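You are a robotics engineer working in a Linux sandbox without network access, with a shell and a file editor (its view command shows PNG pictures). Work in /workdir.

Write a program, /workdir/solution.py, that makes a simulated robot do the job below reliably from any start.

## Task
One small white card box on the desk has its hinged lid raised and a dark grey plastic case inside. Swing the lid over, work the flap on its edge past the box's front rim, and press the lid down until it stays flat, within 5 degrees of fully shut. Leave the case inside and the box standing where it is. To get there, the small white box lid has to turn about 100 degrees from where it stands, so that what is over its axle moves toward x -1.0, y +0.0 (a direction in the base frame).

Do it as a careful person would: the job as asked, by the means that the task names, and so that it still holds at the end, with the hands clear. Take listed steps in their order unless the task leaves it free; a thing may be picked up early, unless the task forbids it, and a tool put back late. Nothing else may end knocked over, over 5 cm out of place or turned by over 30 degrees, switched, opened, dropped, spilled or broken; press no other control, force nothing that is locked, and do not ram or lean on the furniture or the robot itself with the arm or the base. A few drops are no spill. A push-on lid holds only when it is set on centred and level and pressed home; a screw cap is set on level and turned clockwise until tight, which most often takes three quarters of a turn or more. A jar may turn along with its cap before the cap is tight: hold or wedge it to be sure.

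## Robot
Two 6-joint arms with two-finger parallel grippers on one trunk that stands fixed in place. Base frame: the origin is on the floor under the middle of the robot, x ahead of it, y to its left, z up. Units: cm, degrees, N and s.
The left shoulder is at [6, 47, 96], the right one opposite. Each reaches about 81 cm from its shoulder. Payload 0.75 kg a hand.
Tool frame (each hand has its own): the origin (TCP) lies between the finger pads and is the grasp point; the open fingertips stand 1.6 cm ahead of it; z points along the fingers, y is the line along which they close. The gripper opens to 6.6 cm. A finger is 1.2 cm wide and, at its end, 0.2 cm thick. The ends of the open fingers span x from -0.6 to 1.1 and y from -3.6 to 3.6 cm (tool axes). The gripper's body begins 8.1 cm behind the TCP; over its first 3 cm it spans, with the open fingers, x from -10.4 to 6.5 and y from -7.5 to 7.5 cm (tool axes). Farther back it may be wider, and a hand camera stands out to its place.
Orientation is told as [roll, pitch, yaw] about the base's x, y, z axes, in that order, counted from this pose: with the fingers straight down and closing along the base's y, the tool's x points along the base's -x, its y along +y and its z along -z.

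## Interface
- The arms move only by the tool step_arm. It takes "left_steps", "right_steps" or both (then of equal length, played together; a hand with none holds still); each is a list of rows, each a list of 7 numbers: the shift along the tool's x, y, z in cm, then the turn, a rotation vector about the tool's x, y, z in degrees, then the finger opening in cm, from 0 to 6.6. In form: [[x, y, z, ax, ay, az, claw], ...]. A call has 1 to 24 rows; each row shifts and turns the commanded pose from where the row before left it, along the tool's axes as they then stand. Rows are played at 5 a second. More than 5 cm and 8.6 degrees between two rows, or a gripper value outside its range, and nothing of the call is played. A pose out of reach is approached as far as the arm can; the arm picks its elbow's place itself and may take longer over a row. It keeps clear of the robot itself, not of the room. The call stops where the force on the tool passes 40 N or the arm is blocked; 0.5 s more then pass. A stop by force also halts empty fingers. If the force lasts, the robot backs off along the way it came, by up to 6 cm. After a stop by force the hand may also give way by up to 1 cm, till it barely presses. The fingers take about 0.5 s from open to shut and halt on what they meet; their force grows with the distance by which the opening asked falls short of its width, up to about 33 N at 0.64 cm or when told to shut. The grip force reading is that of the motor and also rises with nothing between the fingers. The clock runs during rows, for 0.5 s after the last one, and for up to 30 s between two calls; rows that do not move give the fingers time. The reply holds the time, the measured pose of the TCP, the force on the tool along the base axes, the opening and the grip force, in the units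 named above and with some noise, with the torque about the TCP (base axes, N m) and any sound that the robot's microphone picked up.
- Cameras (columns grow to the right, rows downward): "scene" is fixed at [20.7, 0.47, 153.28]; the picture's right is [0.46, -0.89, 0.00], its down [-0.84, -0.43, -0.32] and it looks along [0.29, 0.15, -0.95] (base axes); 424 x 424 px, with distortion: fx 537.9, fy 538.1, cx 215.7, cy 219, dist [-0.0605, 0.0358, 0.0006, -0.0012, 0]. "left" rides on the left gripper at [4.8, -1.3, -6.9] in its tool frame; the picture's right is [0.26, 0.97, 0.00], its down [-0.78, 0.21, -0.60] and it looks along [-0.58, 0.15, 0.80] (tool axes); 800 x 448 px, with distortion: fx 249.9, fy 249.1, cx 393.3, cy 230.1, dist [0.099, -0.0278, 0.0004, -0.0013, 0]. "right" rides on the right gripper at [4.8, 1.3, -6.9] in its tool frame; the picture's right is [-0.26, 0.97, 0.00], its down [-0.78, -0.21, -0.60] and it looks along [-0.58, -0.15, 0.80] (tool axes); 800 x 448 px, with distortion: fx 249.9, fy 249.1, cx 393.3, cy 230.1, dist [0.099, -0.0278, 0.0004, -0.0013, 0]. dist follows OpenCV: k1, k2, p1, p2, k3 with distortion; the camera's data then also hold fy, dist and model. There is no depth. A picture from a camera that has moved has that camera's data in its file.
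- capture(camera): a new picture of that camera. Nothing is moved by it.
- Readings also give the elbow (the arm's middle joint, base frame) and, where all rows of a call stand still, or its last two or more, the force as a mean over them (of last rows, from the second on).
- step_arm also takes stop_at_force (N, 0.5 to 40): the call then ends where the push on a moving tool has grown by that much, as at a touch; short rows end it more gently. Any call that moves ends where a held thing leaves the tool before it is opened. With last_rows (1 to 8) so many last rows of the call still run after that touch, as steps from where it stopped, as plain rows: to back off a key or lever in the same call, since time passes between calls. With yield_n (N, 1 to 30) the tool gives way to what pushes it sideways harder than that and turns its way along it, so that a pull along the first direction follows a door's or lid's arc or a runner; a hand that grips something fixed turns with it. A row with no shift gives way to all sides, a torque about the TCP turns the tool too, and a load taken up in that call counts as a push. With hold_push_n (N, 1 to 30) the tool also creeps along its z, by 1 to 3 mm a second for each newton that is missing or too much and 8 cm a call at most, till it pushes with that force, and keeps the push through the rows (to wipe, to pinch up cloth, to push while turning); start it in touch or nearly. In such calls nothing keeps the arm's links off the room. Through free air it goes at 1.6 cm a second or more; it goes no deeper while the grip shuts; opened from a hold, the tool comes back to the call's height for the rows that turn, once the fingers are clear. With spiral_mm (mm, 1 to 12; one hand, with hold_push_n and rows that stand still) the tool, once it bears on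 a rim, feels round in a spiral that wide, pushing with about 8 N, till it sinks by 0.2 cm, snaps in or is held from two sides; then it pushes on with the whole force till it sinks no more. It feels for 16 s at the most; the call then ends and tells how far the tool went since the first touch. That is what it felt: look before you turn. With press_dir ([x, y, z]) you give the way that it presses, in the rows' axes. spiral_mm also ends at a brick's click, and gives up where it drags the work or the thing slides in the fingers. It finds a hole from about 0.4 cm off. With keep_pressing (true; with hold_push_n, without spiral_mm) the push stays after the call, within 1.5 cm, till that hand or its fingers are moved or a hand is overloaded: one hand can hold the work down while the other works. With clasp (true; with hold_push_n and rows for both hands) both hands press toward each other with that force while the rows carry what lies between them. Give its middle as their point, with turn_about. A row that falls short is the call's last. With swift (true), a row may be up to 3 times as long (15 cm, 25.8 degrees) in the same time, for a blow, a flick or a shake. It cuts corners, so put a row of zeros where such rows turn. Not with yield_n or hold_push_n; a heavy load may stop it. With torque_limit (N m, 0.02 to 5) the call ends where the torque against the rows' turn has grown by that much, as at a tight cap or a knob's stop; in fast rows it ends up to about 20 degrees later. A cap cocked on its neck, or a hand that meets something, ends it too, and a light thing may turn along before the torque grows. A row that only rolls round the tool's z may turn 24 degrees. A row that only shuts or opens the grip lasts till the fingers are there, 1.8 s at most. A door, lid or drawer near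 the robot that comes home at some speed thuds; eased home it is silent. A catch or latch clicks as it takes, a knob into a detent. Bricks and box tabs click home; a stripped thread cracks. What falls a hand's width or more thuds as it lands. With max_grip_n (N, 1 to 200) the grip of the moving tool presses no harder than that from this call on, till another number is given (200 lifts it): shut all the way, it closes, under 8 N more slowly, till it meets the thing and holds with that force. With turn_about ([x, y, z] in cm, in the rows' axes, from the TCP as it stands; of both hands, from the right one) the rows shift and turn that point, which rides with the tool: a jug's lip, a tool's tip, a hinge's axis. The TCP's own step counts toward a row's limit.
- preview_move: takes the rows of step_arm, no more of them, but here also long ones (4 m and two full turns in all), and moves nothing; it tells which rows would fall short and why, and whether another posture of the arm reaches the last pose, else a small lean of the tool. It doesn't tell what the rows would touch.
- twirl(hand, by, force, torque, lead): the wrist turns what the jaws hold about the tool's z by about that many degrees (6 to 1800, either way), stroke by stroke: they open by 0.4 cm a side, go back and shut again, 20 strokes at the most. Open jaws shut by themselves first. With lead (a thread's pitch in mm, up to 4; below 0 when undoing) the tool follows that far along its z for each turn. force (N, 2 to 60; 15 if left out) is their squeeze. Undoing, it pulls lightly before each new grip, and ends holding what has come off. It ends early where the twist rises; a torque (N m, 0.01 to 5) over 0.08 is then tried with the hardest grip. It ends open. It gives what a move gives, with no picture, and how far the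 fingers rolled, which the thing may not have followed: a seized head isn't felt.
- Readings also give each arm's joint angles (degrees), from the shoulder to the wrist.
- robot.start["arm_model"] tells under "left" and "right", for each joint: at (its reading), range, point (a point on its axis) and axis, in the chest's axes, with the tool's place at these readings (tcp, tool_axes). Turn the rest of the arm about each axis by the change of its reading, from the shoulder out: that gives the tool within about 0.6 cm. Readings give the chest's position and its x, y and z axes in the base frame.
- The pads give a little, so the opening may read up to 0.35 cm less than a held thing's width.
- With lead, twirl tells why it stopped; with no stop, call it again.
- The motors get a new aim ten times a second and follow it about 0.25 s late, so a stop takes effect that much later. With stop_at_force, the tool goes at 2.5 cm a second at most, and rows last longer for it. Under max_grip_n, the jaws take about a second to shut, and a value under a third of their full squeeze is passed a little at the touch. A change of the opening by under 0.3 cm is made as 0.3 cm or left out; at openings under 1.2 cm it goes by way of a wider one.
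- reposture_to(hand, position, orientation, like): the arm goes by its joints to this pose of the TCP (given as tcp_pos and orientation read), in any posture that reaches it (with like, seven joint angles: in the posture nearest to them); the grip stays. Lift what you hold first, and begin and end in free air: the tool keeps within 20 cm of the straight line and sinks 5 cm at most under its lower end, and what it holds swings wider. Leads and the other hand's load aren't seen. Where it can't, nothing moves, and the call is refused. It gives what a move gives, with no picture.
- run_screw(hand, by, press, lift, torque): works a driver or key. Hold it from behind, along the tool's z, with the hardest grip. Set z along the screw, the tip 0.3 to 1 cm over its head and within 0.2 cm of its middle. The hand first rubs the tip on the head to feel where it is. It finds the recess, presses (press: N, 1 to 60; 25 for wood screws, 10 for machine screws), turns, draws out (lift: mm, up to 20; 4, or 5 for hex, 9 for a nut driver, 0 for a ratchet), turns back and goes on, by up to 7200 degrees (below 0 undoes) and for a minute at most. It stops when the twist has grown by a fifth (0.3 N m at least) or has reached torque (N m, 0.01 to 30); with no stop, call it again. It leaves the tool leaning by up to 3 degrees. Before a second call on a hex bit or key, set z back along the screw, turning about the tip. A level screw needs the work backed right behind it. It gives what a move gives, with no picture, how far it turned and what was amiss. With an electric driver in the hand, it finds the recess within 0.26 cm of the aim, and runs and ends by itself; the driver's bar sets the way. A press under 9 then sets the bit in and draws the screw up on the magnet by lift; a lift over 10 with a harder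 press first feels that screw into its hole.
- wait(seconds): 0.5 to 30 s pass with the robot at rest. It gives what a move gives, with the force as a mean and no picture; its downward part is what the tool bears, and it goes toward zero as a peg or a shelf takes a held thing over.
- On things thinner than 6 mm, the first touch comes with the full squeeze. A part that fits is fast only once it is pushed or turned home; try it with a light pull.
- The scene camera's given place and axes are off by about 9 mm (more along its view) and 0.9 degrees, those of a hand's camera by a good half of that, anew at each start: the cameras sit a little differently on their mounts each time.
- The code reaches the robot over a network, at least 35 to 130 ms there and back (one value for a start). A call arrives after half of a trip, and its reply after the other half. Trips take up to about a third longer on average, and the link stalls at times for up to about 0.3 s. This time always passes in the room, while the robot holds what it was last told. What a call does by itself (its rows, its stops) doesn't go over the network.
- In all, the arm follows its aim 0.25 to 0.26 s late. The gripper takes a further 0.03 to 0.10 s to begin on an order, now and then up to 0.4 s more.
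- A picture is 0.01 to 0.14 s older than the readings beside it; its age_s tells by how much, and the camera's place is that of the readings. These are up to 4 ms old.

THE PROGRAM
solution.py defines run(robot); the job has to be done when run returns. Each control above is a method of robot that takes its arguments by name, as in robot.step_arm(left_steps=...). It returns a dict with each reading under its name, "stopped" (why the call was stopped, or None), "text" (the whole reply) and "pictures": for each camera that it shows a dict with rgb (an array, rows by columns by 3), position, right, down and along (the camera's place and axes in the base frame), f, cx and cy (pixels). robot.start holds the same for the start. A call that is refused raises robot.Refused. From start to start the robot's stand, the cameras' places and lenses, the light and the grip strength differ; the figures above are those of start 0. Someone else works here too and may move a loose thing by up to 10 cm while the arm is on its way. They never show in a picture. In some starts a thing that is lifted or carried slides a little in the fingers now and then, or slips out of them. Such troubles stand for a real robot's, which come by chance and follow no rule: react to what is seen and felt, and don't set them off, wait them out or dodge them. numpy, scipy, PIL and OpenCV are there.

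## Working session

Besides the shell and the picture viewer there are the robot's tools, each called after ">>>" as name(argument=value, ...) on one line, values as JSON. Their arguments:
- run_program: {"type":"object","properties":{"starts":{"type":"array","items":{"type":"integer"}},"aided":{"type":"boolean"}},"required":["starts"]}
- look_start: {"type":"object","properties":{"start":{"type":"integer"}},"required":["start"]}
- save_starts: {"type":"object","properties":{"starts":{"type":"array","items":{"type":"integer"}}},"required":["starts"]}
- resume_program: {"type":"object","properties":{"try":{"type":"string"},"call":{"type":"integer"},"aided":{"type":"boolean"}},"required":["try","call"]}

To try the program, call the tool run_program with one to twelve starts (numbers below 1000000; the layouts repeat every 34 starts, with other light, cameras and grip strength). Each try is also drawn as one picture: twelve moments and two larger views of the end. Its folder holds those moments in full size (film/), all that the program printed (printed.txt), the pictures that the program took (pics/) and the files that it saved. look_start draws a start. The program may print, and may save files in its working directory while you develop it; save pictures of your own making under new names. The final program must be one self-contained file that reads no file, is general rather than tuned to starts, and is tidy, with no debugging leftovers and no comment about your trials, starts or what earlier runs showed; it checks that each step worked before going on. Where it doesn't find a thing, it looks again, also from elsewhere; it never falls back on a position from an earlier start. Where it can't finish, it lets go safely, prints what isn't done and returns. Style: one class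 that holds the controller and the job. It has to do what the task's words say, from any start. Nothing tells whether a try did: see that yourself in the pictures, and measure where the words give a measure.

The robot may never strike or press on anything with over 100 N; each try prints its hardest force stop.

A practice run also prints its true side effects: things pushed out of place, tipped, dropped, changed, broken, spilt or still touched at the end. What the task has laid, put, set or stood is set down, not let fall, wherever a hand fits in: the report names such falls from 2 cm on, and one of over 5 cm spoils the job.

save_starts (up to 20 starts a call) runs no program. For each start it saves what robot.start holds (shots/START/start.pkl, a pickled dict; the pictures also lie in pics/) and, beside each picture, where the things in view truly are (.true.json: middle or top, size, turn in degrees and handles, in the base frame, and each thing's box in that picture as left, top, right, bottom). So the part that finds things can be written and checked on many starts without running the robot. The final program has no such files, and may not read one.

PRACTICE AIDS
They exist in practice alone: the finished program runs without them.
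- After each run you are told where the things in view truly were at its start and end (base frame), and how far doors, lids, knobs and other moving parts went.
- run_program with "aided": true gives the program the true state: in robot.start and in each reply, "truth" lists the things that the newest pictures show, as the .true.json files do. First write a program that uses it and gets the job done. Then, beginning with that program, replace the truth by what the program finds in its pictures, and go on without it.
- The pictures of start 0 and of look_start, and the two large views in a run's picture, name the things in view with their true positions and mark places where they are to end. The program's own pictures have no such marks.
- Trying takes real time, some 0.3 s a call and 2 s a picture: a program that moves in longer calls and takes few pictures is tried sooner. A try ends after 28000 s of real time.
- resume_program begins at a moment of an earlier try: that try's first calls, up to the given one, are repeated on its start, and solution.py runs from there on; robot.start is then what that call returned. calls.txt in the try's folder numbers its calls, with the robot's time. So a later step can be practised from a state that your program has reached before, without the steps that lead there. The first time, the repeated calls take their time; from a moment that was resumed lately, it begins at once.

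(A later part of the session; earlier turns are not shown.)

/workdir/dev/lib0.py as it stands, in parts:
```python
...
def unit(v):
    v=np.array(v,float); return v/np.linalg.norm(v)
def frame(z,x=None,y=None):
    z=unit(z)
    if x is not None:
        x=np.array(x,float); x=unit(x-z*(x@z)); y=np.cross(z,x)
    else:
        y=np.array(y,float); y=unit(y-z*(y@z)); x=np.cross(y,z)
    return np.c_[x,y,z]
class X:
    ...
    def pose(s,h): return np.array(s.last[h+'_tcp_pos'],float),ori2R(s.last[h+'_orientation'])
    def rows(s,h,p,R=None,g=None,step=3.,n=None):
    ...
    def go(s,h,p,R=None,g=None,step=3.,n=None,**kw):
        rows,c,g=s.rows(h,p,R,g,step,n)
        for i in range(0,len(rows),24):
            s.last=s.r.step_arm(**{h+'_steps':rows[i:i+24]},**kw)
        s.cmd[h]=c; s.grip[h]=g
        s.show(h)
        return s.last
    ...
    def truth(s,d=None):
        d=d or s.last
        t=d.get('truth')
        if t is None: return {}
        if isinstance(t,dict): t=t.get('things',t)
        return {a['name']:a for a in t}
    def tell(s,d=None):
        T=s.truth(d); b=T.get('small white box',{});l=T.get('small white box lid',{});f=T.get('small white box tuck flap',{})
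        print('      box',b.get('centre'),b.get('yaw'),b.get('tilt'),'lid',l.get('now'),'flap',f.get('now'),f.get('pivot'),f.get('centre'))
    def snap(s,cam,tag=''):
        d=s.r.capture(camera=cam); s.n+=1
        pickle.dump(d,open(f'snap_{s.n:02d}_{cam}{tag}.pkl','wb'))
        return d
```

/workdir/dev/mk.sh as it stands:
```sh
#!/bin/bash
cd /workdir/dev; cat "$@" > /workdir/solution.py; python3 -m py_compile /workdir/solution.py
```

View /tmp/m.png

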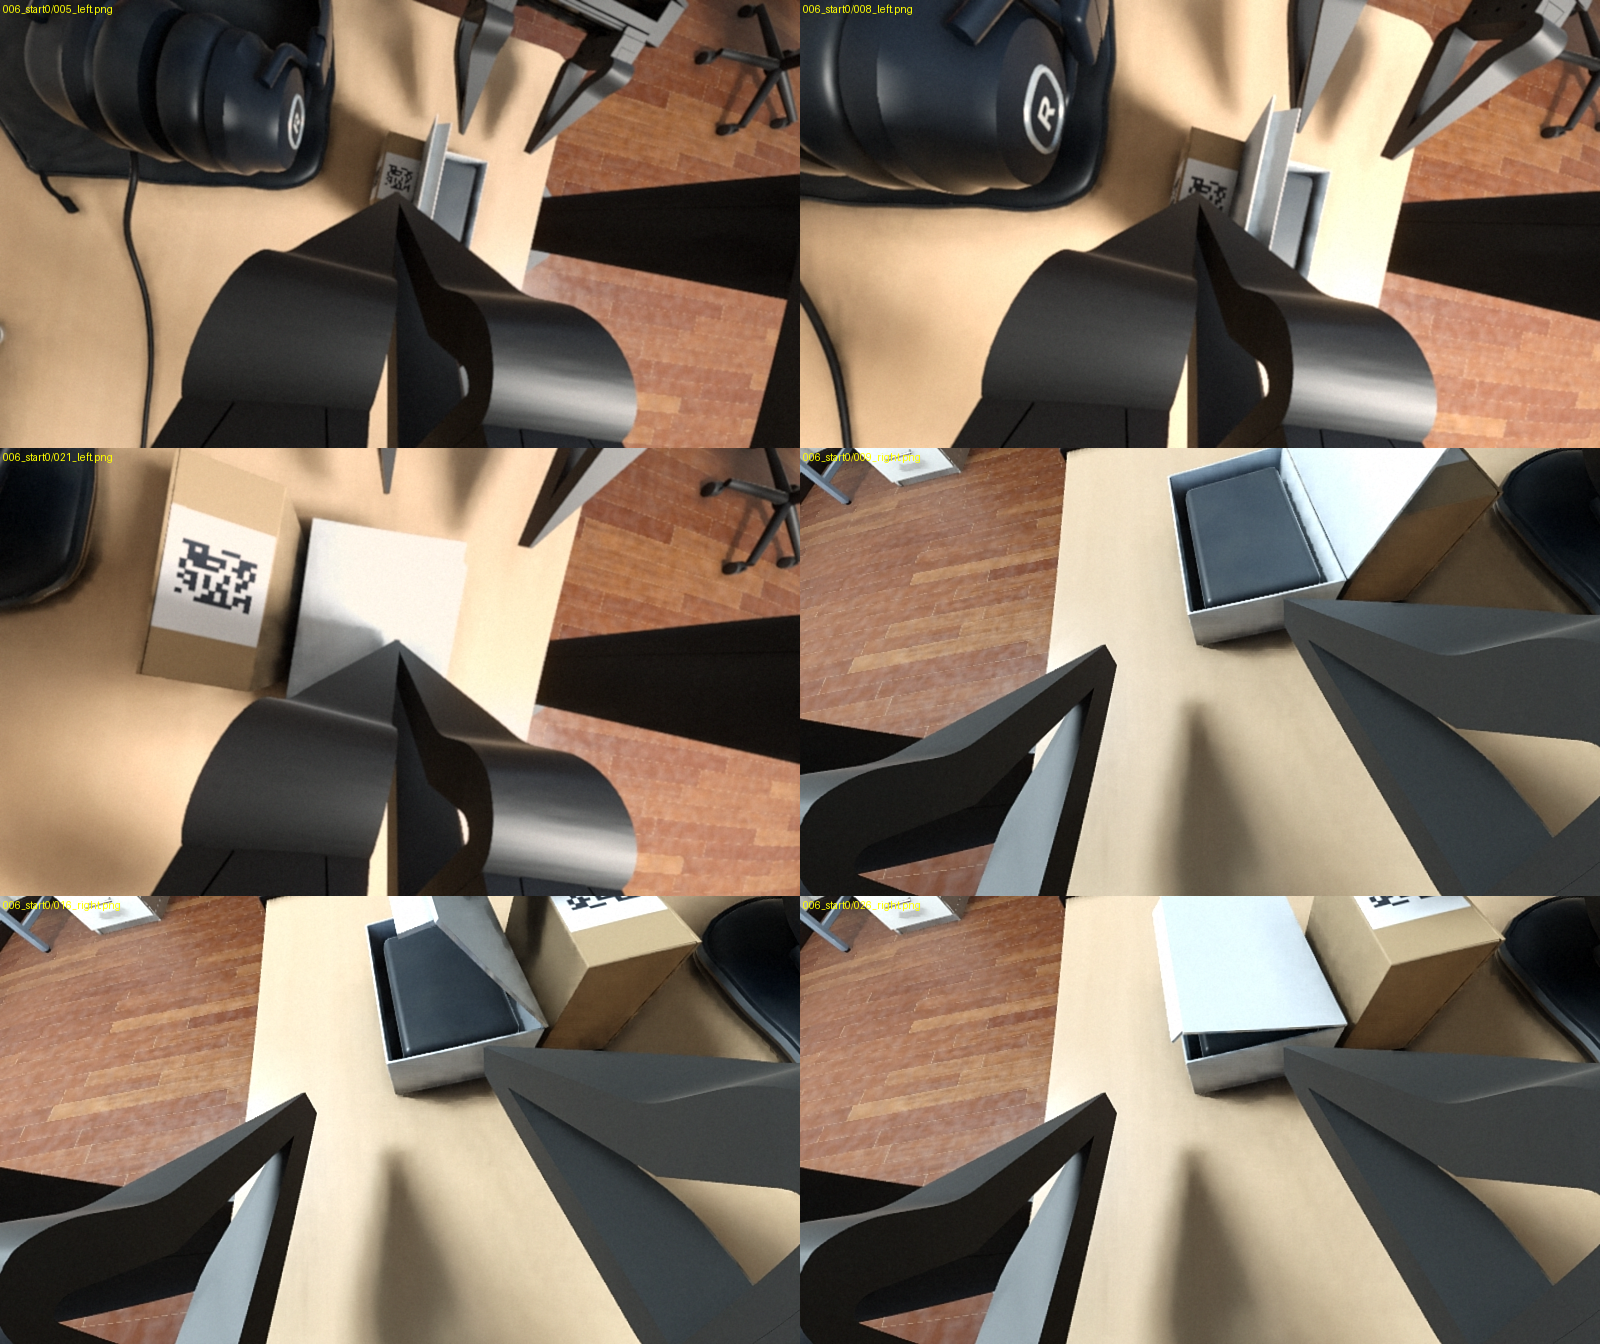

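```bash
cd /workdir; cat >> dev/lib0.py <<'EOF'
    def servo(s,h,tip,R=None,g=None,step=2.,it=3,tol=0.1,gain=0.8):
        R=s.cmd[h][1] if R is None else R
        p=np.array(tip,float)-1.6*R[:,2]
        off=getattr(s,'off',{}).get(h,np.zeros(3))
        s.go(h,p+off,R,g,step)
        for k in range(it):
            pm,Rm=s.pose(h); e=np.array(tip)-(pm+1.6*Rm[:,2])
            if np.abs(e).max()<tol: break
            off=off+gain*e
            s.go(h,p+off,R,g,step)
        s.off={**getattr(s,'off',{}),h:off}
        pm,Rm=s.pose(h); print('   ==> tip',np.round(pm+1.6*Rm[:,2],2),'want',np.round(tip,2))
EOF
cat > dev/e4.py <<'EOF'
def run(robot):
    x=X(robot)
    T=x.truth(); H=np.array(T['small white box lid']['pivot'])
    Rl=frame([0.35,-0.65,-0.67],x=[0,0,1.])
    Rr=frame([0.75,0.4,-0.5],x=[0,0,1.])
    def tip(t,**k): x.go('left',np.array(t)-1.6*Rl[:,2],Rl,g=0,**k)
    tip(H+[4,2,12])
    tip(H+[3.0,1,5.3])
    for a in (100,85,70,55,40,30):
        r=np.radians(a); x.servo('left',H+[-4.8*np.cos(r)+0.3*np.sin(r),1,4.8*np.sin(r)+0.3*np.cos(r)],step=0.5,it=1)
        x.tell(x.snap('scene'))
    tip(H+[-2,8,12])
    x.go('right',H+[-12,-3,8],Rr,g=0)
    T=x.truth(x.snap('right'))
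    F=np.array(T['small white box tuck flap']['centre'])
    x.servo('right',F+[-2,0,0])
    for d in np.arange(-1.4,0.9,0.2):
        x.servo('right',F+[d,0,-0.1],it=1); x.tell(x.snap('right'))
    x.servo('right',F+[-2,0,0],it=0);x.tell(x.snap('right'))
    x.last=robot.wait(seconds=3); x.tell(x.snap('right'))
EOF
dev/mk.sh lib0.py e4.py
```

```text
(no output)
```

>>> run_program(starts=[2], aided=true)

```text
start 2: the program ran to its end; ended at 51 s after 66 calls; force stops 0; side effects: none; picture: runs/007_start2/film.png
truly, at the start (base frame, cm): small white box lid middle [49.0, 1.1, 76.4], turned to 99.6 degrees (shut 0.0, open 150.0); small white box tuck flap middle [49.1, 1.1, 79.5], turned to -36.6 degrees (shut -40.0, open 20.0); board case middle [45.5, 1.0, 72.0], turned -90.0 degrees; small white box middle [45.4, 1.0, 71.9], turned -90.0 degrees; brown camera box middle [50.5, 0.1, 73.0], turned -91.0 degrees; brown camera box lid middle [52.0, 0.1, 73.0], turned to -0.0 degrees (shut 0.0, open 150.0); right ear cup middle [61.7, -1.9, 75.6], turned to 0.0 degrees (shut 0.0, open 25.0); right speaker grille middle [76.1, 23.3, 84.9], turned -91.0 degrees; headphones middle [64.6, -8.9, 74.4], turned -90.0 degrees; desk crank middle [35.7, 4.6, 60.2], turned to -0.0 degrees (shut 0.0, open 14400.0); computer mouse middle [40.8, 30.5, 59.0], turned -77.0 degrees; left ear cup middle [67.5, -1.9, 75.6], turned to -0.0 degrees (shut 0.0, open -25.0)
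truly, at the end (base frame, cm): small white box lid middle [46.4, 0.6, 74.2], turned to 17.1 degrees (shut 0.0, open 150.0); small white box tuck flap middle [43.3, 0.6, 74.7], turned to -36.8 degrees (shut -40.0, open 20.0); board case middle [46.5, 0.7, 72.0], turned -90.0 degrees; small white box middle [46.3, 0.6, 71.9], turned -89.0 degrees; brown camera box middle [50.8, 0.1, 73.0], turned -89.0 degrees; brown camera box lid middle [52.3, 0.1, 73.0], turned to -0.0 degrees (shut 0.0, open 150.0); desk crank middle [35.7, 4.6, 60.2], turned to -0.0 degrees (shut 0.0, open 14400.0); right ear cup middle [61.7, -1.9, 75.6], turned to 0.0 degrees (shut 0.0, open 25.0); headphones middle [64.6, -8.9, 74.4], turned -90.0 degrees; left ear cup middle [67.5, -1.9, 75.6], turned to -0.0 degrees (shut 0.0, open -25.0); headphone pouch middle [69.5, -4.2, 71.2], turned -90.0 degrees; right speaker grille middle [76.1, 23.3, 84.9], turned -91.0 degrees; computer mouse middle [40.8, 30.5, 59.0], turned -77.0 degrees; mouse mat middle [43.9, 30.4, 56.9], turned -90.0 degrees; right speaker middle [84.8, 23.2, 83.6], turned -91.0 degrees; right key middle [34.6, 42.0, 59.3], slid to -0.0 (shut 0.0, open 0.4)
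truly, parts that move: small white box lid turns from 0 (shut) to 150 (open) degrees: 99.6 at the start, 17.1 to 99.6 on the way, 17.1 at the end; small white box tuck flap turns from -40 (shut) to 20 (open) degrees: -36.6 at the start, -36.9 to -33 on the way, -36.8 at the end; brown camera box lid turns from 0 (shut) to 150 (open) degrees: -0 at the start, -0 to -0 on the way, -0 at the end; right ear cup turns from 0 (shut) to 25 (open) degrees: 0 at the start, 0 to 0 on the way, 0 at the end; desk crank turns from 0 (shut) to 14400 (open) degrees: -0 at the start, -0 to -0 on the way, -0 at the end; left ear cup turns from 0 (shut) to -25 (open) degrees: -0 at the start, -0 to -0 on the way, -0 at the end; right key slides from 0 (shut) to 4 (open) mm: -0 at the start, -0 to -0 on the way, -0 at the end
ht cmd [47.61  0.9  72.73] err [-4.64 -0.28  5.7 ] rerr [-27.1  -6.   46.6] F [-6.5, -7.1, 9.0] w 0.0  [] 
   ==> tip [43.59  1.58 77.31] want [43.   1.  76.2]
      box [46.3, 0.6, 71.9] -89.0 0 lid 20.6 flap -36.8 [43.9, 0.6, 75.4] [43.4, 0.6, 75.1]
t=39.1 right cmd [47.81  0.9  72.73] err [-4.65 -0.13  5.88] rerr [-26.9  -6.2  46.5] F [-7.5, -7.4, 10.0] w 0.0  [] 
t=39.8 right cmd [47.35  0.31 71.7 ] err [-3.41 -0.1   6.88] rerr [-26.7  -6.9  46.4] F [-0.7, 2.0, 1.8] w 0.0  [] 
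   ==> tip [44.57  1.19 77.48] want [43.2  1.  76.2]
      box [46.3, 0.6, 71.9] -89.0 0 lid 20.6 flap -36.8 [43.9, 0.6, 75.4] [43.4, 0.6, 75.1]
t=40.7 right cmd [47.55  0.31 71.7 ] err [-3.65 -0.17  6.69] rerr [-26.7  -6.7  46.4] F [-3.1, -2.6, 4.9] w 0.0  [] 
t=41.5 right cmd [46.64  0.22 70.83] err [-2.9  -0.97  6.7 ] rerr [-27.   -6.7  46.5] F [2.0, 4.2, 1.1] w 0.0  [] 
   ==> tip [44.37  0.22 76.42] want [43.4  1.  76.2]
      box [46.3, 0.6, 71.9] -89.0 0 lid 20.6 flap -36.8 [43.9, 0.6, 75.4] [43.4, 0.6, 75.1]
t=42.3 right cmd [46.84  0.22 70.83] err [-3.14 -1.01  6.65] rerr [-26.8  -6.4  46.3] F [-2.6, -2.3, 3.1] w 0.0  [] 
t=43.1 right cmd [46.26  0.87 70.69] err [-3.06 -1.72  6.45] rerr [-26.8  -6.5  46.2] F [1.7, 4.1, 1.5] w 0.0  [] 
   ==> tip [43.83  0.12 76.03] want [43.6  1.  76.2]
      box [46.3, 0.6, 71.9] -89.0 0 lid 20.6 flap -36.8 [43.9, 0.6, 75.4] [43.4, 0.6, 75.1]
t=43.9 right cmd [46.46  0.87 70.69] err [-3.37 -1.7   6.37] rerr [-26.8  -6.3  46.3] F [-3.8, -6.5, 5.9] w 0.0  [] 
t=44.7 right cmd [46.53  1.56 70.89] err [-3.99 -1.93  6.1 ] rerr [-26.5  -6.3  46.4] F [-3.1, -8.6, 8.1] w 0.0  [] 
   ==> tip [43.16  0.6  75.88] want [43.8  1.  76.2]
      box [46.3, 0.6, 71.9] -89.0 0 lid 20.6 flap -36.8 [43.9, 0.6, 75.4] [43.4, 0.6, 75.1]
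t=45.5 right cmd [46.73  1.56 70.89] err [-4.17 -1.86  6.  ] rerr [-26.7  -6.1  46.5] F [-6.4, -11.7, 8.3] w 0.0  [] 
t=46.4 right cmd [47.39  1.83 71.23] err [-4.61 -1.39  5.72] rerr [-26.6  -6.1  46.4] F [-5.0, -11.2, 9.3] w 0.0  [] 
   ==> tip [43.4   1.41 75.84] want [44.   1.  76.2]
      box [46.3, 0.6, 71.9] -89.0 0 lid 20.6 flap -36.8 [43.9, 0.6, 75.4] [43.4, 0.6, 75.1]
t=47.5 right cmd [44.59  1.83 71.33] err [-3.8  -3.49  4.08] rerr [-27.8  -4.7  46.7] F [8.0, 12.6, -11.6] w 0.0  [] 
   ==> tip [41.39 -0.72 74.26] want [41.2  1.  76.3]
      box [46.3, 0.6, 71.9] -89.0 0 lid 17.1 flap -36.8 [43.8, 0.6, 75.0] [43.3, 0.6, 74.7]
      box [46.3, 0.6, 71.9] -89.0 0 lid 17.1 flap -36.8 [43.8, 0.6, 75.0] [43.3, 0.6, 74.7]
```

```bash
cd /workdir; head -40 runs/007_start2/printed.txt | cut -c1-170; cat > dev/kin.py <<'EOF'
class Arm:
    def __init__(s,start,h):
        m=start['arm_model'][h]
        keep=[i for i,r in enumerate(m['range']) if r[1]>r[0]]; s.keep=keep
        A=np.array(start['chest axes']).T; o=np.array(start['chest position'])
        s.at=np.array(m['at'])[keep]; s.rng=np.array(m['range'])[keep]
        s.pt=np.array(m['point'])[keep]@A.T+o; s.ax=np.array([unit(a) for a in np.array(m['axis'])[keep]])@A.T
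        s.p0=A@np.array(m['tcp'])+o; s.R0=Rot.from_matrix(A@np.array(m['tool_axes']).T).as_matrix()
    def fk(s,q,jac=False):
        R=np.eye(3);t=np.zeros(3);P=[];A=[]
        for i in range(6):
            a=R@s.ax[i];p=R@s.pt[i]+t;P.append(p);A.append(a)
            Ri=Rot.from_rotvec(a*np.radians(q[i]-s.at[i])).as_matrix()
            R=Ri@R;t=Ri@(t-p)+p
        p=R@s.p0+t;Rt=R@s.R0
        if not jac: return p,Rt
        A=np.array(A);P=np.array(P)
        return p,Rt,np.vstack([np.cross(A,p-P).T*np.pi/180,A.T])
    def ik(s,p,R,q):
        q=np.array(q,float)
        for k in range(60):
            pk,Rk,J=s.fk(q,True)
            e=np.r_[p-pk,np.degrees(Rot.from_matrix(R@Rk.T).as_rotvec())]
            if np.abs(e).max()<1e-4: break
            d=np.linalg.solve(J.T@J+1e-4*np.eye(6),J.T@e); d*=min(1,15/np.abs(d).max()); q+=d
        return q,np.abs(e).max()
EOF
cat dev/lib0.py dev/kin.py > /tmp/l.py; cat >> /tmp/l.py <<'EOF'
d=pickle.load(open('/workdir/shots/2/start.pkl','rb'))
np.set_printoptions(precision=1,suppress=True,linewidth=150)
a=Arm(d,'right'); print(a.rng)
for P in ([42,1,74.5],[47,6,74.5],[42,-4,74.5]):
  for yaw in (0,25,45,70,90):
    for dip in (20,35,50,65):
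        z=[np.cos(np.radians(dip))*np.cos(np.radians(yaw)),np.cos(np.radians(dip))*np.sin(np.radians(yaw)),-np.sin(np.radians(dip))]
        R=frame(z,x=[0,0,-1.])
        q,e=a.ik(np.array(P)-1.6*R[:,2],R,a.at)
        if P[1]==6: print(P,yaw,dip,q,round(e,2))
EOF
python3 /tmp/l.py
```

```text
t=3.8 left cmd [51.94  4.14 86.38] err [-0.14  0.25  0.23] rerr [ 0.2 -0.1 -0.6] F [-12.3, 9.6, 4.0] w 0.0  [] 
t=4.9 left cmd [50.94  3.14 79.68] err [ 0.26 -0.11  0.81] rerr [-0.6 -0.6 -0.1] F [2.1, -0.4, 4.5] w 0.0  [] 
t=6.3 left cmd [49.07  3.14 79.05] err [ 0.73 -0.02  0.63] rerr [-0.9 -0.4  0.6] F [10.7, -4.7, 0.8] w 0.0  [] 
t=7.3 left cmd [48.47  3.17 78.53] err [ 0.89 -0.09  1.21] rerr [-1.3 -0.7  0.7] F [9.3, -4.1, 2.8] w 0.0  [] 
   ==> tip [49.95  2.02 78.7 ] want [49.63  2.1  77.97]
      box [45.4, 1.0, 71.9] -90.0 0 lid 89.3 flap -36.8 [48.4, 1.0, 79.1] [48.0, 1.0, 79.5]
t=8.5 left cmd [47.22  3.17 78.66] err [ 0.19 -0.1  -0.09] rerr [-0.2 -0.1 -0. ] F [6.4, -3.9, -1.9] w 0.0  [] 
t=9.4 left cmd [47.54  3.23 79.15] err [-0.33 -0.03 -0.83] rerr [ 0.4  0.5 -0.1] F [-1.3, -0.1, -2.6] w 0.0  [] 
   ==> tip [47.76  2.16 77.23] want [48.38  2.1  78.11]
      box [45.5, 1.0, 71.9] -90.0 0 lid 37.7 flap -36.9 [44.0, 1.0, 76.9] [43.5, 1.0, 76.7]
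t=10.7 left cmd [46.3   3.23 78.95] err [-0.07  0.21 -1.43] rerr [ 0.7  0.8 -0. ] F [10.4, -7.8, -11.7] w 0.0  [] 
t=11.8 left cmd [46.59  2.98 80.14] err [-0.45  0.49 -1.95] rerr [ 1.2  1.5 -0. ] F [0.1, 1.3, -7.5] w 0.0  [] 
   ==> tip [46.67  2.45 77.08] want [47.14  2.1  77.91]
      box [45.5, 1.0, 71.9] -90.0 0 lid 37.7 flap -36.9 [44.0, 1.0, 76.9] [43.5, 1.0, 76.7]
t=13.0 left cmd [45.45  2.98 79.64] err [-0.06  0.28 -1.48] rerr [ 0.7  0.9 -0. ] F [11.7, -8.0, -10.4] w 0.0  [] 
t=13.8 left cmd [45.49  2.88 79.91] err [-0.17  0.33 -1.64] rerr [ 0.8  1.  -0. ] F [6.9, -6.8, -11.2] w 0.0  [] 
   ==> tip [45.86  2.18 77.17] want [45.99  2.1  77.4 ]
      box [45.5, 1.0, 71.9] -90.0 0 lid 37.7 flap -36.9 [44.0, 1.0, 76.9] [43.5, 1.0, 76.7]
t=15.0 left cmd [44.52  2.88 79.12] err [-0.06  0.3  -1.31] rerr [0.7 0.7 0. ] F [9.9, -8.3, -10.1] w 0.0  [] 
   ==> tip [45.01  2.15 76.71] want [45.02  2.1  76.62]
      box [45.5, 1.0, 71.9] -90.0 0 lid 37.7 flap -36.9 [44.0, 1.0, 76.9] [43.5, 1.0, 76.7]
t=16.1 left cmd [43.99  2.88 78.46] err [ 0.15  0.24 -0.79] rerr [0.5 0.3 0.3] F [7.6, -8.5, -7.4] w 0.0  [] 
t=17.0 left cmd [43.83  2.89 77.97] err [ 0.32  0.11 -0.2 ] rerr [ 0.3 -0.2  0.4] F [5.9, -5.9, -2.3] w 0.0  [] 
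   ==> tip [44.72  1.97 76.69] want [44.49  2.1  75.96]
      box [45.5, 1.0, 71.9] -90.0 0 lid 37.3 flap -36.9 [44.0, 1.0, 76.8] [43.4, 1.0, 76.7]
t=18.4 left cmd [45.94 10.14 86.38] err [-0.05 -0.08 -1.15] rerr [0.4 0.6 0.2] F [9.6, -8.7, -8.3] w 0.0  [] 
t=22.0 right cmd [36.5 -1.9 81.3] err [-1.08 -3.77  7.8 ] rerr [-26.   -6.8  46.5] F [2.6, 0.0, 2.0] w 0.0  [] 
t=23.4 right cmd [39.98  0.35 77.11] err [-2.84 -4.17  6.32] rerr [-27.2  -6.1  46.5] F [-5.1, -9.2, 6.8] w 0.0  [] 
t=24.8 right cmd [42.73  3.44 72.3 ] err [-4.36 -5.17  5.31] rerr [-27.1  -5.8  46.2] F [-6.6, -10.5, 8.1] w 0.0  [] 
t=25.8 right cmd [44.5   4.86 72.15] err [-5.87 -4.42  4.68] rerr [-26.7  -6.2  46.3] F [-6.3, -13.7, 6.7] w 0.0  [] 
t=26.5 right cmd [46.06  4.53 72.62] err [-6.54 -2.87  4.57] rerr [-26.6  -6.2  46.4] F [-7.1, -13.8, 7.0] w 0.0  [] 
   ==> tip [40.14  2.63 76.08] want [41.2  1.  76.3]
t=27.3 right cmd [46.66  4.53 72.52] err [-6.72 -2.41  4.56] rerr [-26.7  -6.3  46.7] F [-6.8, -13.0, 7.8] w 0.0  [] 
t=28.3 right cmd [47.65  2.86 72.7 ] err [-6.  -0.9  5.1] rerr [-26.4  -6.2  46.4] F [-5.3, -9.3, 9.8] w 0.0  [] 
   ==> tip [42.27  2.93 76.69] want [41.8  1.  76.2]
      box [45.5, 1.0, 71.9] -90.0 0 lid 33.2 flap -36.9 [43.7, 1.0, 76.5] [43.2, 1.0, 76.3]
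t=29.2 right cmd [47.85  2.86 72.7 ] err [-6.04 -0.78  5.11] rerr [-26.6  -6.3  46.7] F [-4.5, -9.9, 11.1] w 0.0  [] 
t=29.9 right cmd [47.51  1.21 72.3 ] err [-4.51 -0.4   5.22] rerr [-27.   -6.   46.5] F [1.6, 5.9, -5.8] w 0.0  [] 
   ==> tip [43.62  1.77 76.4 ] want [42.   1.  76.2]
      box [46.2, 0.7, 71.9] -90.0 0 lid 31.4 flap -33.6 [44.3, 0.7, 76.3] [43.8, 0.7, 76.1]
[[-175.  175.]
 [-104.   70.]
 [   2.  178.]
 [-175.  175.]
 [-105.  126.]
 [-175.  175.]]
[47, 6, 74.5] 0 20 [ 68.6  78.3  40.4 -81.1  62.3 112.6] 0.0
[47, 6, 74.5] 0 35 [ 66.2  73.3  40.5 -62.3  57.8  97.9] 0.0
[47, 6, 74.5] 0 50 [ 62.9  74.2  30.2 -40.5  61.7  78.2] 0.0
[47, 6, 74.5] 0 65 [ 59.   82.4   7.5 -21.3  77.4  61.1] 1.25
[47, 6, 74.5] 25 20 [  63.    63.7   73.6 -118.4   41.1  140.6] 0.0
[47, 6, 74.5] 25 35 [ 61.2  59.6  70.2 -87.8  29.  110.2] 0.0
[47, 6, 74.5] 25 50 [ 58.9  60.   59.5 -41.6  32.7  63.9] 0.0
[47, 6, 74.5] 25 65 [ 56.3  68.1  36.7 -15.6  54.6  38. ] 0.0
[47, 6, 74.5] 45 20 [  55.4   59.9   83.1 -162.4   34.   168.8] 0.0
[47, 6, 74.5] 45 35 [  54.8   55.8   78.7 -138.3   12.1  144.6] 0.0
[47, 6, 74.5] 45 50 [ 54.2  56.5  67.1 -19.5  17.8  25.6] 0.0
[47, 6, 74.5] 45 65 [53.4 64.1 44.7 -4.9 46.6 10.9] 0.0
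[47, 6, 74.5] 70 20 [ 44.9  61.3  79.5 -41.9 -36.6  26.6] 0.0
[47, 6, 74.5] 70 35 [  46.2   57.2   75.5  104.6   20.  -119.8] 0.0
[47, 6, 74.5] 70 50 [ 47.8  57.8  64.3  36.   24.4 -50.9] 0.0
[47, 6, 74.5] 70 65 [ 49.6  65.5  41.8  11.2  49.6 -26. ] 0.0
[47, 6, 74.5] 90 20 [  38.6   67.8   63.7  100.2   48.3 -128.4] 0.0
[47, 6, 74.5] 90 35 [  40.8   63.6   61.3   75.    39.9 -104.5] 0.0
[47, 6, 74.5] 90 50 [ 43.7  63.9  51.3  42.7  43.3 -72.7] 0.0
[47, 6, 74.5] 90 65 [ 47.   73.5  25.7  18.8  63.4 -49. ] 0.0
```

```bash
cd /workdir; cat > dev/e5.py <<'EOF'
def dirv(yaw,dip):
    y,d=np.radians([yaw,dip]); return np.array([np.cos(d)*np.cos(y),np.cos(d)*np.sin(y),-np.sin(d)])
def run(robot):
    x=X(robot); x.show=lambda h:None
    rng=np.random.default_rng(0)
    A={h:Arm(robot.start,h) for h in('left','right')}
    R={'left':frame(dirv(-60,58),x=[0,0,-1.]),'right':frame(dirv(25,55),x=[0,0,-1.])}
    P={'left':np.array([44,14,86.]),'right':np.array([42,-12,84.])}
    log=[]
    for h in P: x.go(h,P[h],R[h],g=0)
    q={h:A[h].ik(*x.cmd[h],np.array(x.last[h+'_joint angles'])[A[h].keep])[0] for h in P}
    q0={h:q[h].copy() for h in P}
    seq=[]
    # slow triangle sweeps on every joint, then random steps
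    for d in [0.25]*14+[-0.25]*28+[0.25]*20+[-0.1]*25: seq.append(np.ones(6)*d)
    for k in range(50): seq.append(rng.normal(size=6)*rng.choice([0.3,0.8,1.5]))
    for i,d in enumerate(seq):
        kw={}
        for h in P:
            q[h]=q[h]+d*np.array([.6,1,1,1,1,1])-(0.15*(q[h]-q0[h]) if i>86 else 0)
            p,Rk=A[h].fk(q[h]); rows,c,g=x.rows(h,p,Rk,n=2); kw[h+'_steps']=rows; x.cmd[h]=c
        x.last=robot.step_arm(**kw)
        log.append({h:(q[h].copy(),x.cmd[h],x.pose(h),x.last[h+'_joint angles'],x.last[h+'_force'],x.last['t']) for h in P})
    pickle.dump((log,{k:v for k,v in robot.start.items() if k!='pictures'}),open('log.pkl','wb'))
EOF
dev/mk.sh lib0.py kin.py e5.py
```

```text
(no output)
```

>>> run_program(starts=[2,3], aided=true)

```text
start 2: the program ran to its end; ended at 141 s after 139 calls; force stops 0; side effects: none; picture: runs/008_start2/film.png
truly, at the start (base frame, cm): small white box lid middle [49.0, 1.1, 76.4], turned to 99.6 degrees (shut 0.0, open 150.0); small white box tuck flap middle [49.1, 1.1, 79.5], turned to -36.6 degrees (shut -40.0, open 20.0); board case middle [45.5, 1.0, 72.0], turned -90.0 degrees; small white box middle [45.4, 1.0, 71.9], turned -90.0 degrees; brown camera box middle [50.5, 0.1, 73.0], turned -91.0 degrees; brown camera box lid middle [52.0, 0.1, 73.0], turned to -0.0 degrees (shut 0.0, open 150.0); right ear cup middle [61.7, -1.9, 75.6], turned to 0.0 degrees (shut 0.0, open 25.0); right speaker grille middle [76.1, 23.3, 84.9], turned -91.0 degrees; headphones middle [64.6, -8.9, 74.4], turned -90.0 degrees; desk crank middle [35.7, 4.6, 60.2], turned to -0.0 degrees (shut 0.0, open 14400.0); computer mouse middle [40.8, 30.5, 59.0], turned -77.0 degrees; left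 ear cup middle [67.5, -1.9, 75.6], turned to -0.0 degrees (shut 0.0, open -25.0)
truly, at the end (base frame, cm): small white box lid middle [49.0, 1.1, 76.4], turned to 99.6 degrees (shut 0.0, open 150.0); small white box tuck flap middle [49.1, 1.1, 79.5], turned to -36.6 degrees (shut -40.0, open 20.0); board case middle [45.5, 1.0, 72.0], turned -90.0 degrees; small white box middle [45.4, 1.0, 71.9], turned -90.0 degrees; brown camera box middle [50.5, 0.1, 73.0], turned -91.0 degrees; brown camera box lid middle [52.0, 0.1, 73.0], turned to -0.0 degrees (shut 0.0, open 150.0); right ear cup middle [61.7, -1.9, 75.6], turned to 0.0 degrees (shut 0.0, open 25.0); headphones middle [64.6, -8.9, 74.4], turned -90.0 degrees; left ear cup middle [67.5, -1.9, 75.6], turned to -0.0 degrees (shut 0.0, open -25.0); desk crank middle [35.7, 4.6, 60.2], turned to -0.0 degrees (shut 0.0, open 14400.0); headphone pouch middle [69.5, -4.2, 71.2], turned -90.0 degrees; right speaker grille middle [76.1, 23.3, 84.9], turned -91.0 degrees; computer mouse middle [40.8, 30.5, 59.0], turned -77.0 degrees; mouse mat middle [43.9, 30.4, 56.9], turned -90.0 degrees; right speaker middle [84.8, 23.2, 83.6], turned -91.0 degrees; right key middle [34.6, 42.0, 59.3], slid to -0.0 (shut 0.0, open 0.4)
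truly, parts that move: small white box lid turns from 0 (shut) to 150 (open) degrees: 99.6 at the start, 99.6 to 99.6 on the way, 99.6 at the end; small white box tuck flap turns from -40 (shut) to 20 (open) degrees: -36.6 at the start, -36.6 to -36.6 on the way, -36.6 at the end; brown camera box lid turns from 0 (shut) to 150 (open) degrees: -0 at the start, -0 to -0 on the way, -0 at the end; right ear cup turns from 0 (shut) to 25 (open) degrees: 0 at the start, 0 to 0 on the way, 0 at the end; desk crank turns from 0 (shut) to 14400 (open) degrees: -0 at the start, -0 to -0 on the way, -0 at the end; left ear cup turns from 0 (shut) to -25 (open) degrees: -0 at the start, -0 to -0 on the way, -0 at the end; right key slides from 0 (shut) to 4 (open) mm: -0 at the start, -0 to -0 on the way, -0 at the end; down key slides from 0 (shut) to 4 (open) mm: -0 at the start, -0 to -0 on the way, -0 at the end

start 3: the program ran to its end; ended at 138 s after 139 calls; force stops 0; side effects: none; picture: runs/008_start3/film.png
truly, at the start (base frame, cm): small white box lid middle [54.0, 6.1, 76.4], turned to 99.6 degrees (shut 0.0, open 150.0); small white box tuck flap middle [54.1, 6.1, 79.5], turned to -36.6 degrees (shut -40.0, open 20.0); board case middle [50.5, 6.0, 72.0], turned -90.0 degrees; small white box middle [50.4, 6.0, 71.9], turned -90.0 degrees; brown camera box lid middle [57.0, 5.1, 73.0], turned to -0.0 degrees (shut 0.0, open 150.0); headphones middle [69.6, -3.9, 74.4], turned -90.0 degrees; right ear cup middle [66.7, 3.1, 75.6], turned to 0.0 degrees (shut 0.0, open 25.0); desk crank middle [40.7, 9.6, 60.2], turned to -0.0 degrees (shut 0.0, open 14400.0); left ear cup middle [72.5, 3.1, 75.6], turned to -0.0 degrees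 (shut 0.0, open -25.0); computer mouse middle [45.8, 35.5, 59.0], turned -77.0 degrees; headphone pouch middle [74.5, 0.8, 71.2], turned -90.0 degrees
truly, at the end (base frame, cm): small white box lid middle [54.0, 6.1, 76.4], turned to 99.6 degrees (shut 0.0, open 150.0); small white box tuck flap middle [54.1, 6.1, 79.5], turned to -36.6 degrees (shut -40.0, open 20.0); board case middle [50.5, 6.0, 72.0], turned -90.0 degrees; small white box middle [50.4, 6.0, 71.9], turned -90.0 degrees; brown camera box middle [55.5, 5.1, 73.0], turned -91.0 degrees; brown camera box lid middle [57.0, 5.1, 73.0], turned to -0.0 degrees (shut 0.0, open 150.0); right ear cup middle [66.7, 3.1, 75.6], turned to 0.0 degrees (shut 0.0, open 25.0); desk crank middle [40.7, 9.6, 60.2], turned to -0.0 degrees (shut 0.0, open 14400.0); headphones middle [69.6, -3.9, 74.4], turned -90.0 degrees; left ear cup middle [72.5, 3.1, 75.6], turned to -0.0 degrees (shut 0.0, open -25.0); headphone pouch middle [74.5, 0.8, 71.2], turned -90.0 degrees; computer mouse middle [45.8, 35.5, 59.0], turned -77.0 degrees; right speaker grille middle [81.1, 28.3, 84.9], turned -91.0 degrees; mouse mat middle [48.9, 35.4, 56.9], turned -90.0 degrees
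truly, parts that move: small white box lid turns from 0 (shut) to 150 (open) degrees: 99.6 at the start, 99.6 to 99.6 on the way, 99.6 at the end; small white box tuck flap turns from -40 (shut) to 20 (open) degrees: -36.6 at the start, -36.6 to -36.6 on the way, -36.6 at the end; brown camera box lid turns from 0 (shut) to 150 (open) degrees: -0 at the start, -0 to -0 on the way, -0 at the end; right ear cup turns from 0 (shut) to 25 (open) degrees: 0 at the start, 0 to 0 on the way, 0 at the end; desk crank turns from 0 (shut) to 14400 (open) degrees: -0 at the start, -0 to -0 on the way, -0 at the end; left ear cup turns from 0 (shut) to -25 (open) degrees: -0 at the start, -0 to -0 on the way, -0 at the end; right key slides from 0 (shut) to 4 (open) mm: -0 at the start, -0 to -0 on the way, -0 at the end; down key slides from 0 (shut) to 4 (open) mm: -0 at the start, -0 to -0 on the way, -0 at the end
```

```bash
cd /workdir; cat > dev/plot.py <<'EOF'
import numpy as np, cv2
COL=[(200,0,0),(0,0,220),(0,150,0),(0,140,255),(160,0,160),(120,120,0)]
def panel(series,w=400,h=260,title='',xr=None,yr=None,line=True):
    im=np.full((h,w,3),255,np.uint8)
    xs=np.concatenate([np.asarray(s[0],float) for s in series]);ys=np.concatenate([np.asarray(s[1],float) for s in series])
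    x0,x1=xr or (xs.min(),xs.max());y0,y1=yr or (ys.min(),ys.max())
    f=lambda x,y:(int(40+(x-x0)/(x1-x0+1e-9)*(w-50)),int(h-20-(y-y0)/(y1-y0+1e-9)*(h-40)))
    if y0<0<y1: cv2.line(im,f(x0,0),f(x1,0),(200,200,200))
    for k,(x,y) in enumerate(series):
        P=[f(a,b) for a,b in zip(x,y)]
        if line: cv2.polylines(im,[np.array(P)],False,COL[k%6],1,cv2.LINE_AA)
        for p in P: cv2.circle(im,p,1,COL[k%6],-1)
    t=lambda s,p:cv2.putText(im,s,p,0,0.4,(0,0,0),1,cv2.LINE_AA)
    t(title,(60,12));t(f'{y1:.2f}',(0,22));t(f'{y0:.2f}',(0,h-20));t(f'{x0:.1f}',(35,h-5));t(f'{x1:.1f}',(w-45,h-5))
    return im
def grid(ps,cols,out='/tmp/m.png'):
    while len(ps)%cols: ps.append(np.full_like(ps[0],255))
    cv2.imwrite(out,np.vstack([np.hstack(ps[i:i+cols]) for i in range(0,len(ps),cols)]))
EOF
cat dev/lib0.py dev/kin.py dev/plot.py > /tmp/l.py; cat >> /tmp/l.py <<'EOF'
np.set_printoptions(precision=2,suppress=True,linewidth=150)
ps=[]
for run in('008_start2','008_start3'):
  log,st=pickle.load(open(f'/workdir/runs/{run}/log.pkl','rb'))
  for h in('left','right'):
    a=Arm(st,h)
    qc=np.array([l[h][0] for l in log]); qr=np.array([np.array(l[h][3])[a.keep] for l in log])
    qm=np.array([a.ik(*l[h][2],l[h][0])[0] for l in log])
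    print(run,h,qc[0],'ik-read mean',(qm-qr).mean(0),'sd',(qm-qr).std(0))
    for j in range(6): ps.append(panel([(qc[:87,j],(qm-qc)[:87,j]),(np.diff(qm[87:,j])+qc[0,j],(qm-qc)[88:,j])][:1],w=300,h=220,title=f'{run} {h} j{j}'))
grid(ps,6)
EOF
python3 /tmp/l.py
```

```text
008_start2 left [ 36.23  22.53 106.15  30.48  25.46 -48.21] ik-read mean [-0.01 -0.03  0.02 -0.05  0.01  0.05] sd [0.04 0.04 0.05 0.11 0.05 0.13]
008_start2 right [ 49.8   24.45 109.31 -44.62  20.03  63.93] ik-read mean [-0.   -0.   -0.   -0.   -0.01 -0.01] sd [0.04 0.04 0.05 0.14 0.07 0.15]
008_start3 left [ 36.22  22.56 106.16  30.53  25.44 -48.27] ik-read mean [-0.01 -0.    0.03 -0.   -0.01 -0.  ] sd [0.04 0.04 0.05 0.11 0.06 0.13]
008_start3 right [ 49.81  24.46 109.28 -44.59  20.06  63.9 ] ik-read mean [ 0.01  0.02 -0.04  0.03  0.01 -0.03] sd [0.04 0.04 0.04 0.15 0.05 0.16]
```

View /tmp/m.png

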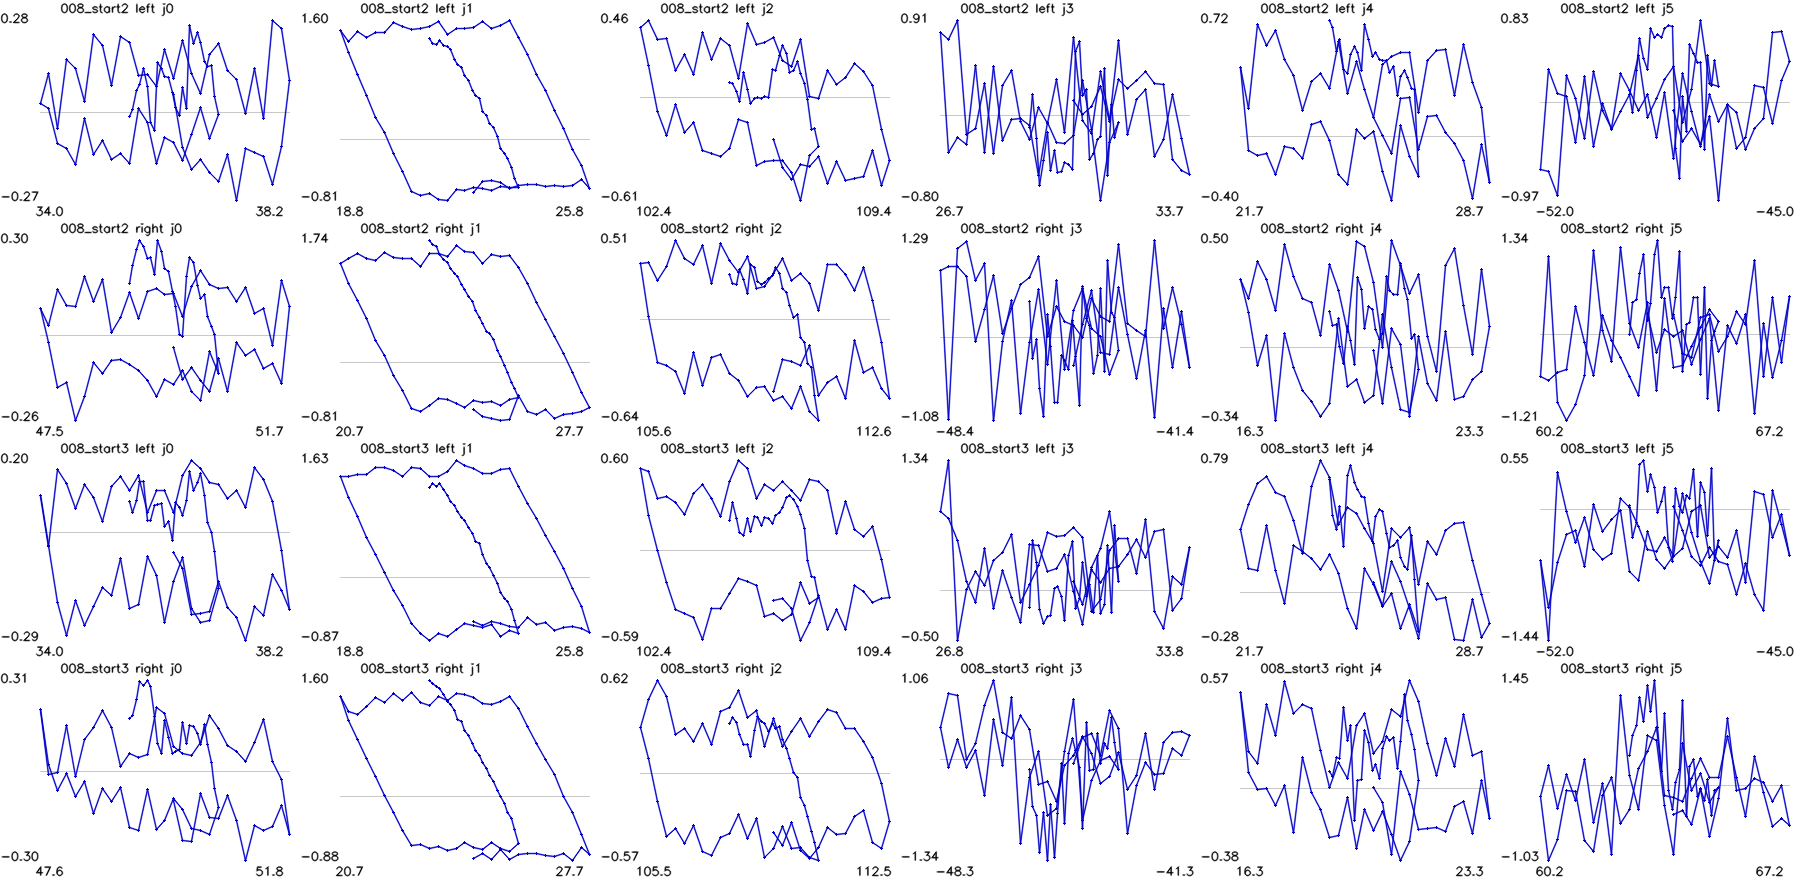

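```bash
cd /workdir; cat dev/lib0.py dev/kin.py dev/plot.py > /tmp/l.py; cat >> /tmp/l.py <<'EOF'
np.set_printoptions(precision=2,suppress=True,linewidth=150)
from scipy.optimize import least_squares
ps=[]
for run in('008_start2','008_start3'):
  log,st=pickle.load(open(f'/workdir/runs/{run}/log.pkl','rb'))
  for h in('left','right'):
    a=Arm(st,h)
    qc=np.array([l[h][0] for l in log])
    qm=np.array([a.ik(*l[h][2],l[h][0])[0] for l in log])
    pred=np.zeros_like(qm[1:]);par=[]
    for j in range(6):
        f=lambda b:np.clip(qm[:-1,j],qc[1:,j]+b[0]-abs(b[1]),qc[1:,j]+b[0]+abs(b[1]))
        r=least_squares(lambda b:f(b)-qm[1:,j],[0,0.2]); pred[:,j]=f(r.x); par.append(r.x)
    e=np.array([(lambda p,R:p+1.6*R[:,2])(*a.fk(u))-(lambda p,R:p+1.6*R[:,2])(*a.fk(v)) for u,v in zip(qm[1:],pred)])
    print(run,h,'bias',np.array(par)[:,0],'half',np.abs(np.array(par)[:,1]),'\n   res',(pred-qm[1:]).std(0),'tip',e[:86].std(0),e[87:].std(0))
    ps.append(panel([(np.arange(len(e)),e[:,k]) for k in range(3)],w=800,h=220,title=f'{run} {h} tip resid'))
    ps.append(panel([(qm[88:,1]-qm[87:-1,1],(qm-qc)[88:,1]),(qm[88:,2]-qm[87:-1,2],(qm-qc)[88:,2])],w=800,h=220,line=False))
grid(ps,2)
EOF
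python3 /tmp/l.py
```

```text
008_start2 left bias [-0.01  0.34 -0.03  0.    0.22  0.06] half [0.14 1.06 0.33 0.07 0.24 0.07] 
   res [0.08 0.1  0.12 0.37 0.17 0.41] tip [0.07 0.06 0.08] [0.07 0.06 0.09]
008_start2 right bias [ 0.05  0.5   0.01 -0.44 -0.02  0.67] half [0.12 1.1  0.41 0.51 0.24 0.47] 
   res [0.08 0.1  0.13 0.7  0.18 0.69] tip [0.07 0.08 0.08] [0.07 0.07 0.1 ]
008_start3 left bias [-0.06  0.31  0.02  0.19  0.28 -0.25] half [0.15 1.09 0.43 0.04 0.24 0.13] 
   res [0.06 0.09 0.12 0.35 0.18 0.37] tip [0.08 0.05 0.08] [0.07 0.06 0.1 ]
008_start3 right bias [ 0.01  0.37 -0.   -0.65 -0.01  0.62] half [0.13 1.06 0.42 0.51 0.25 0.54] 
   res [0.07 0.1  0.11 0.63 0.18 0.63] tip [0.06 0.07 0.08] [0.07 0.08 0.12]
```

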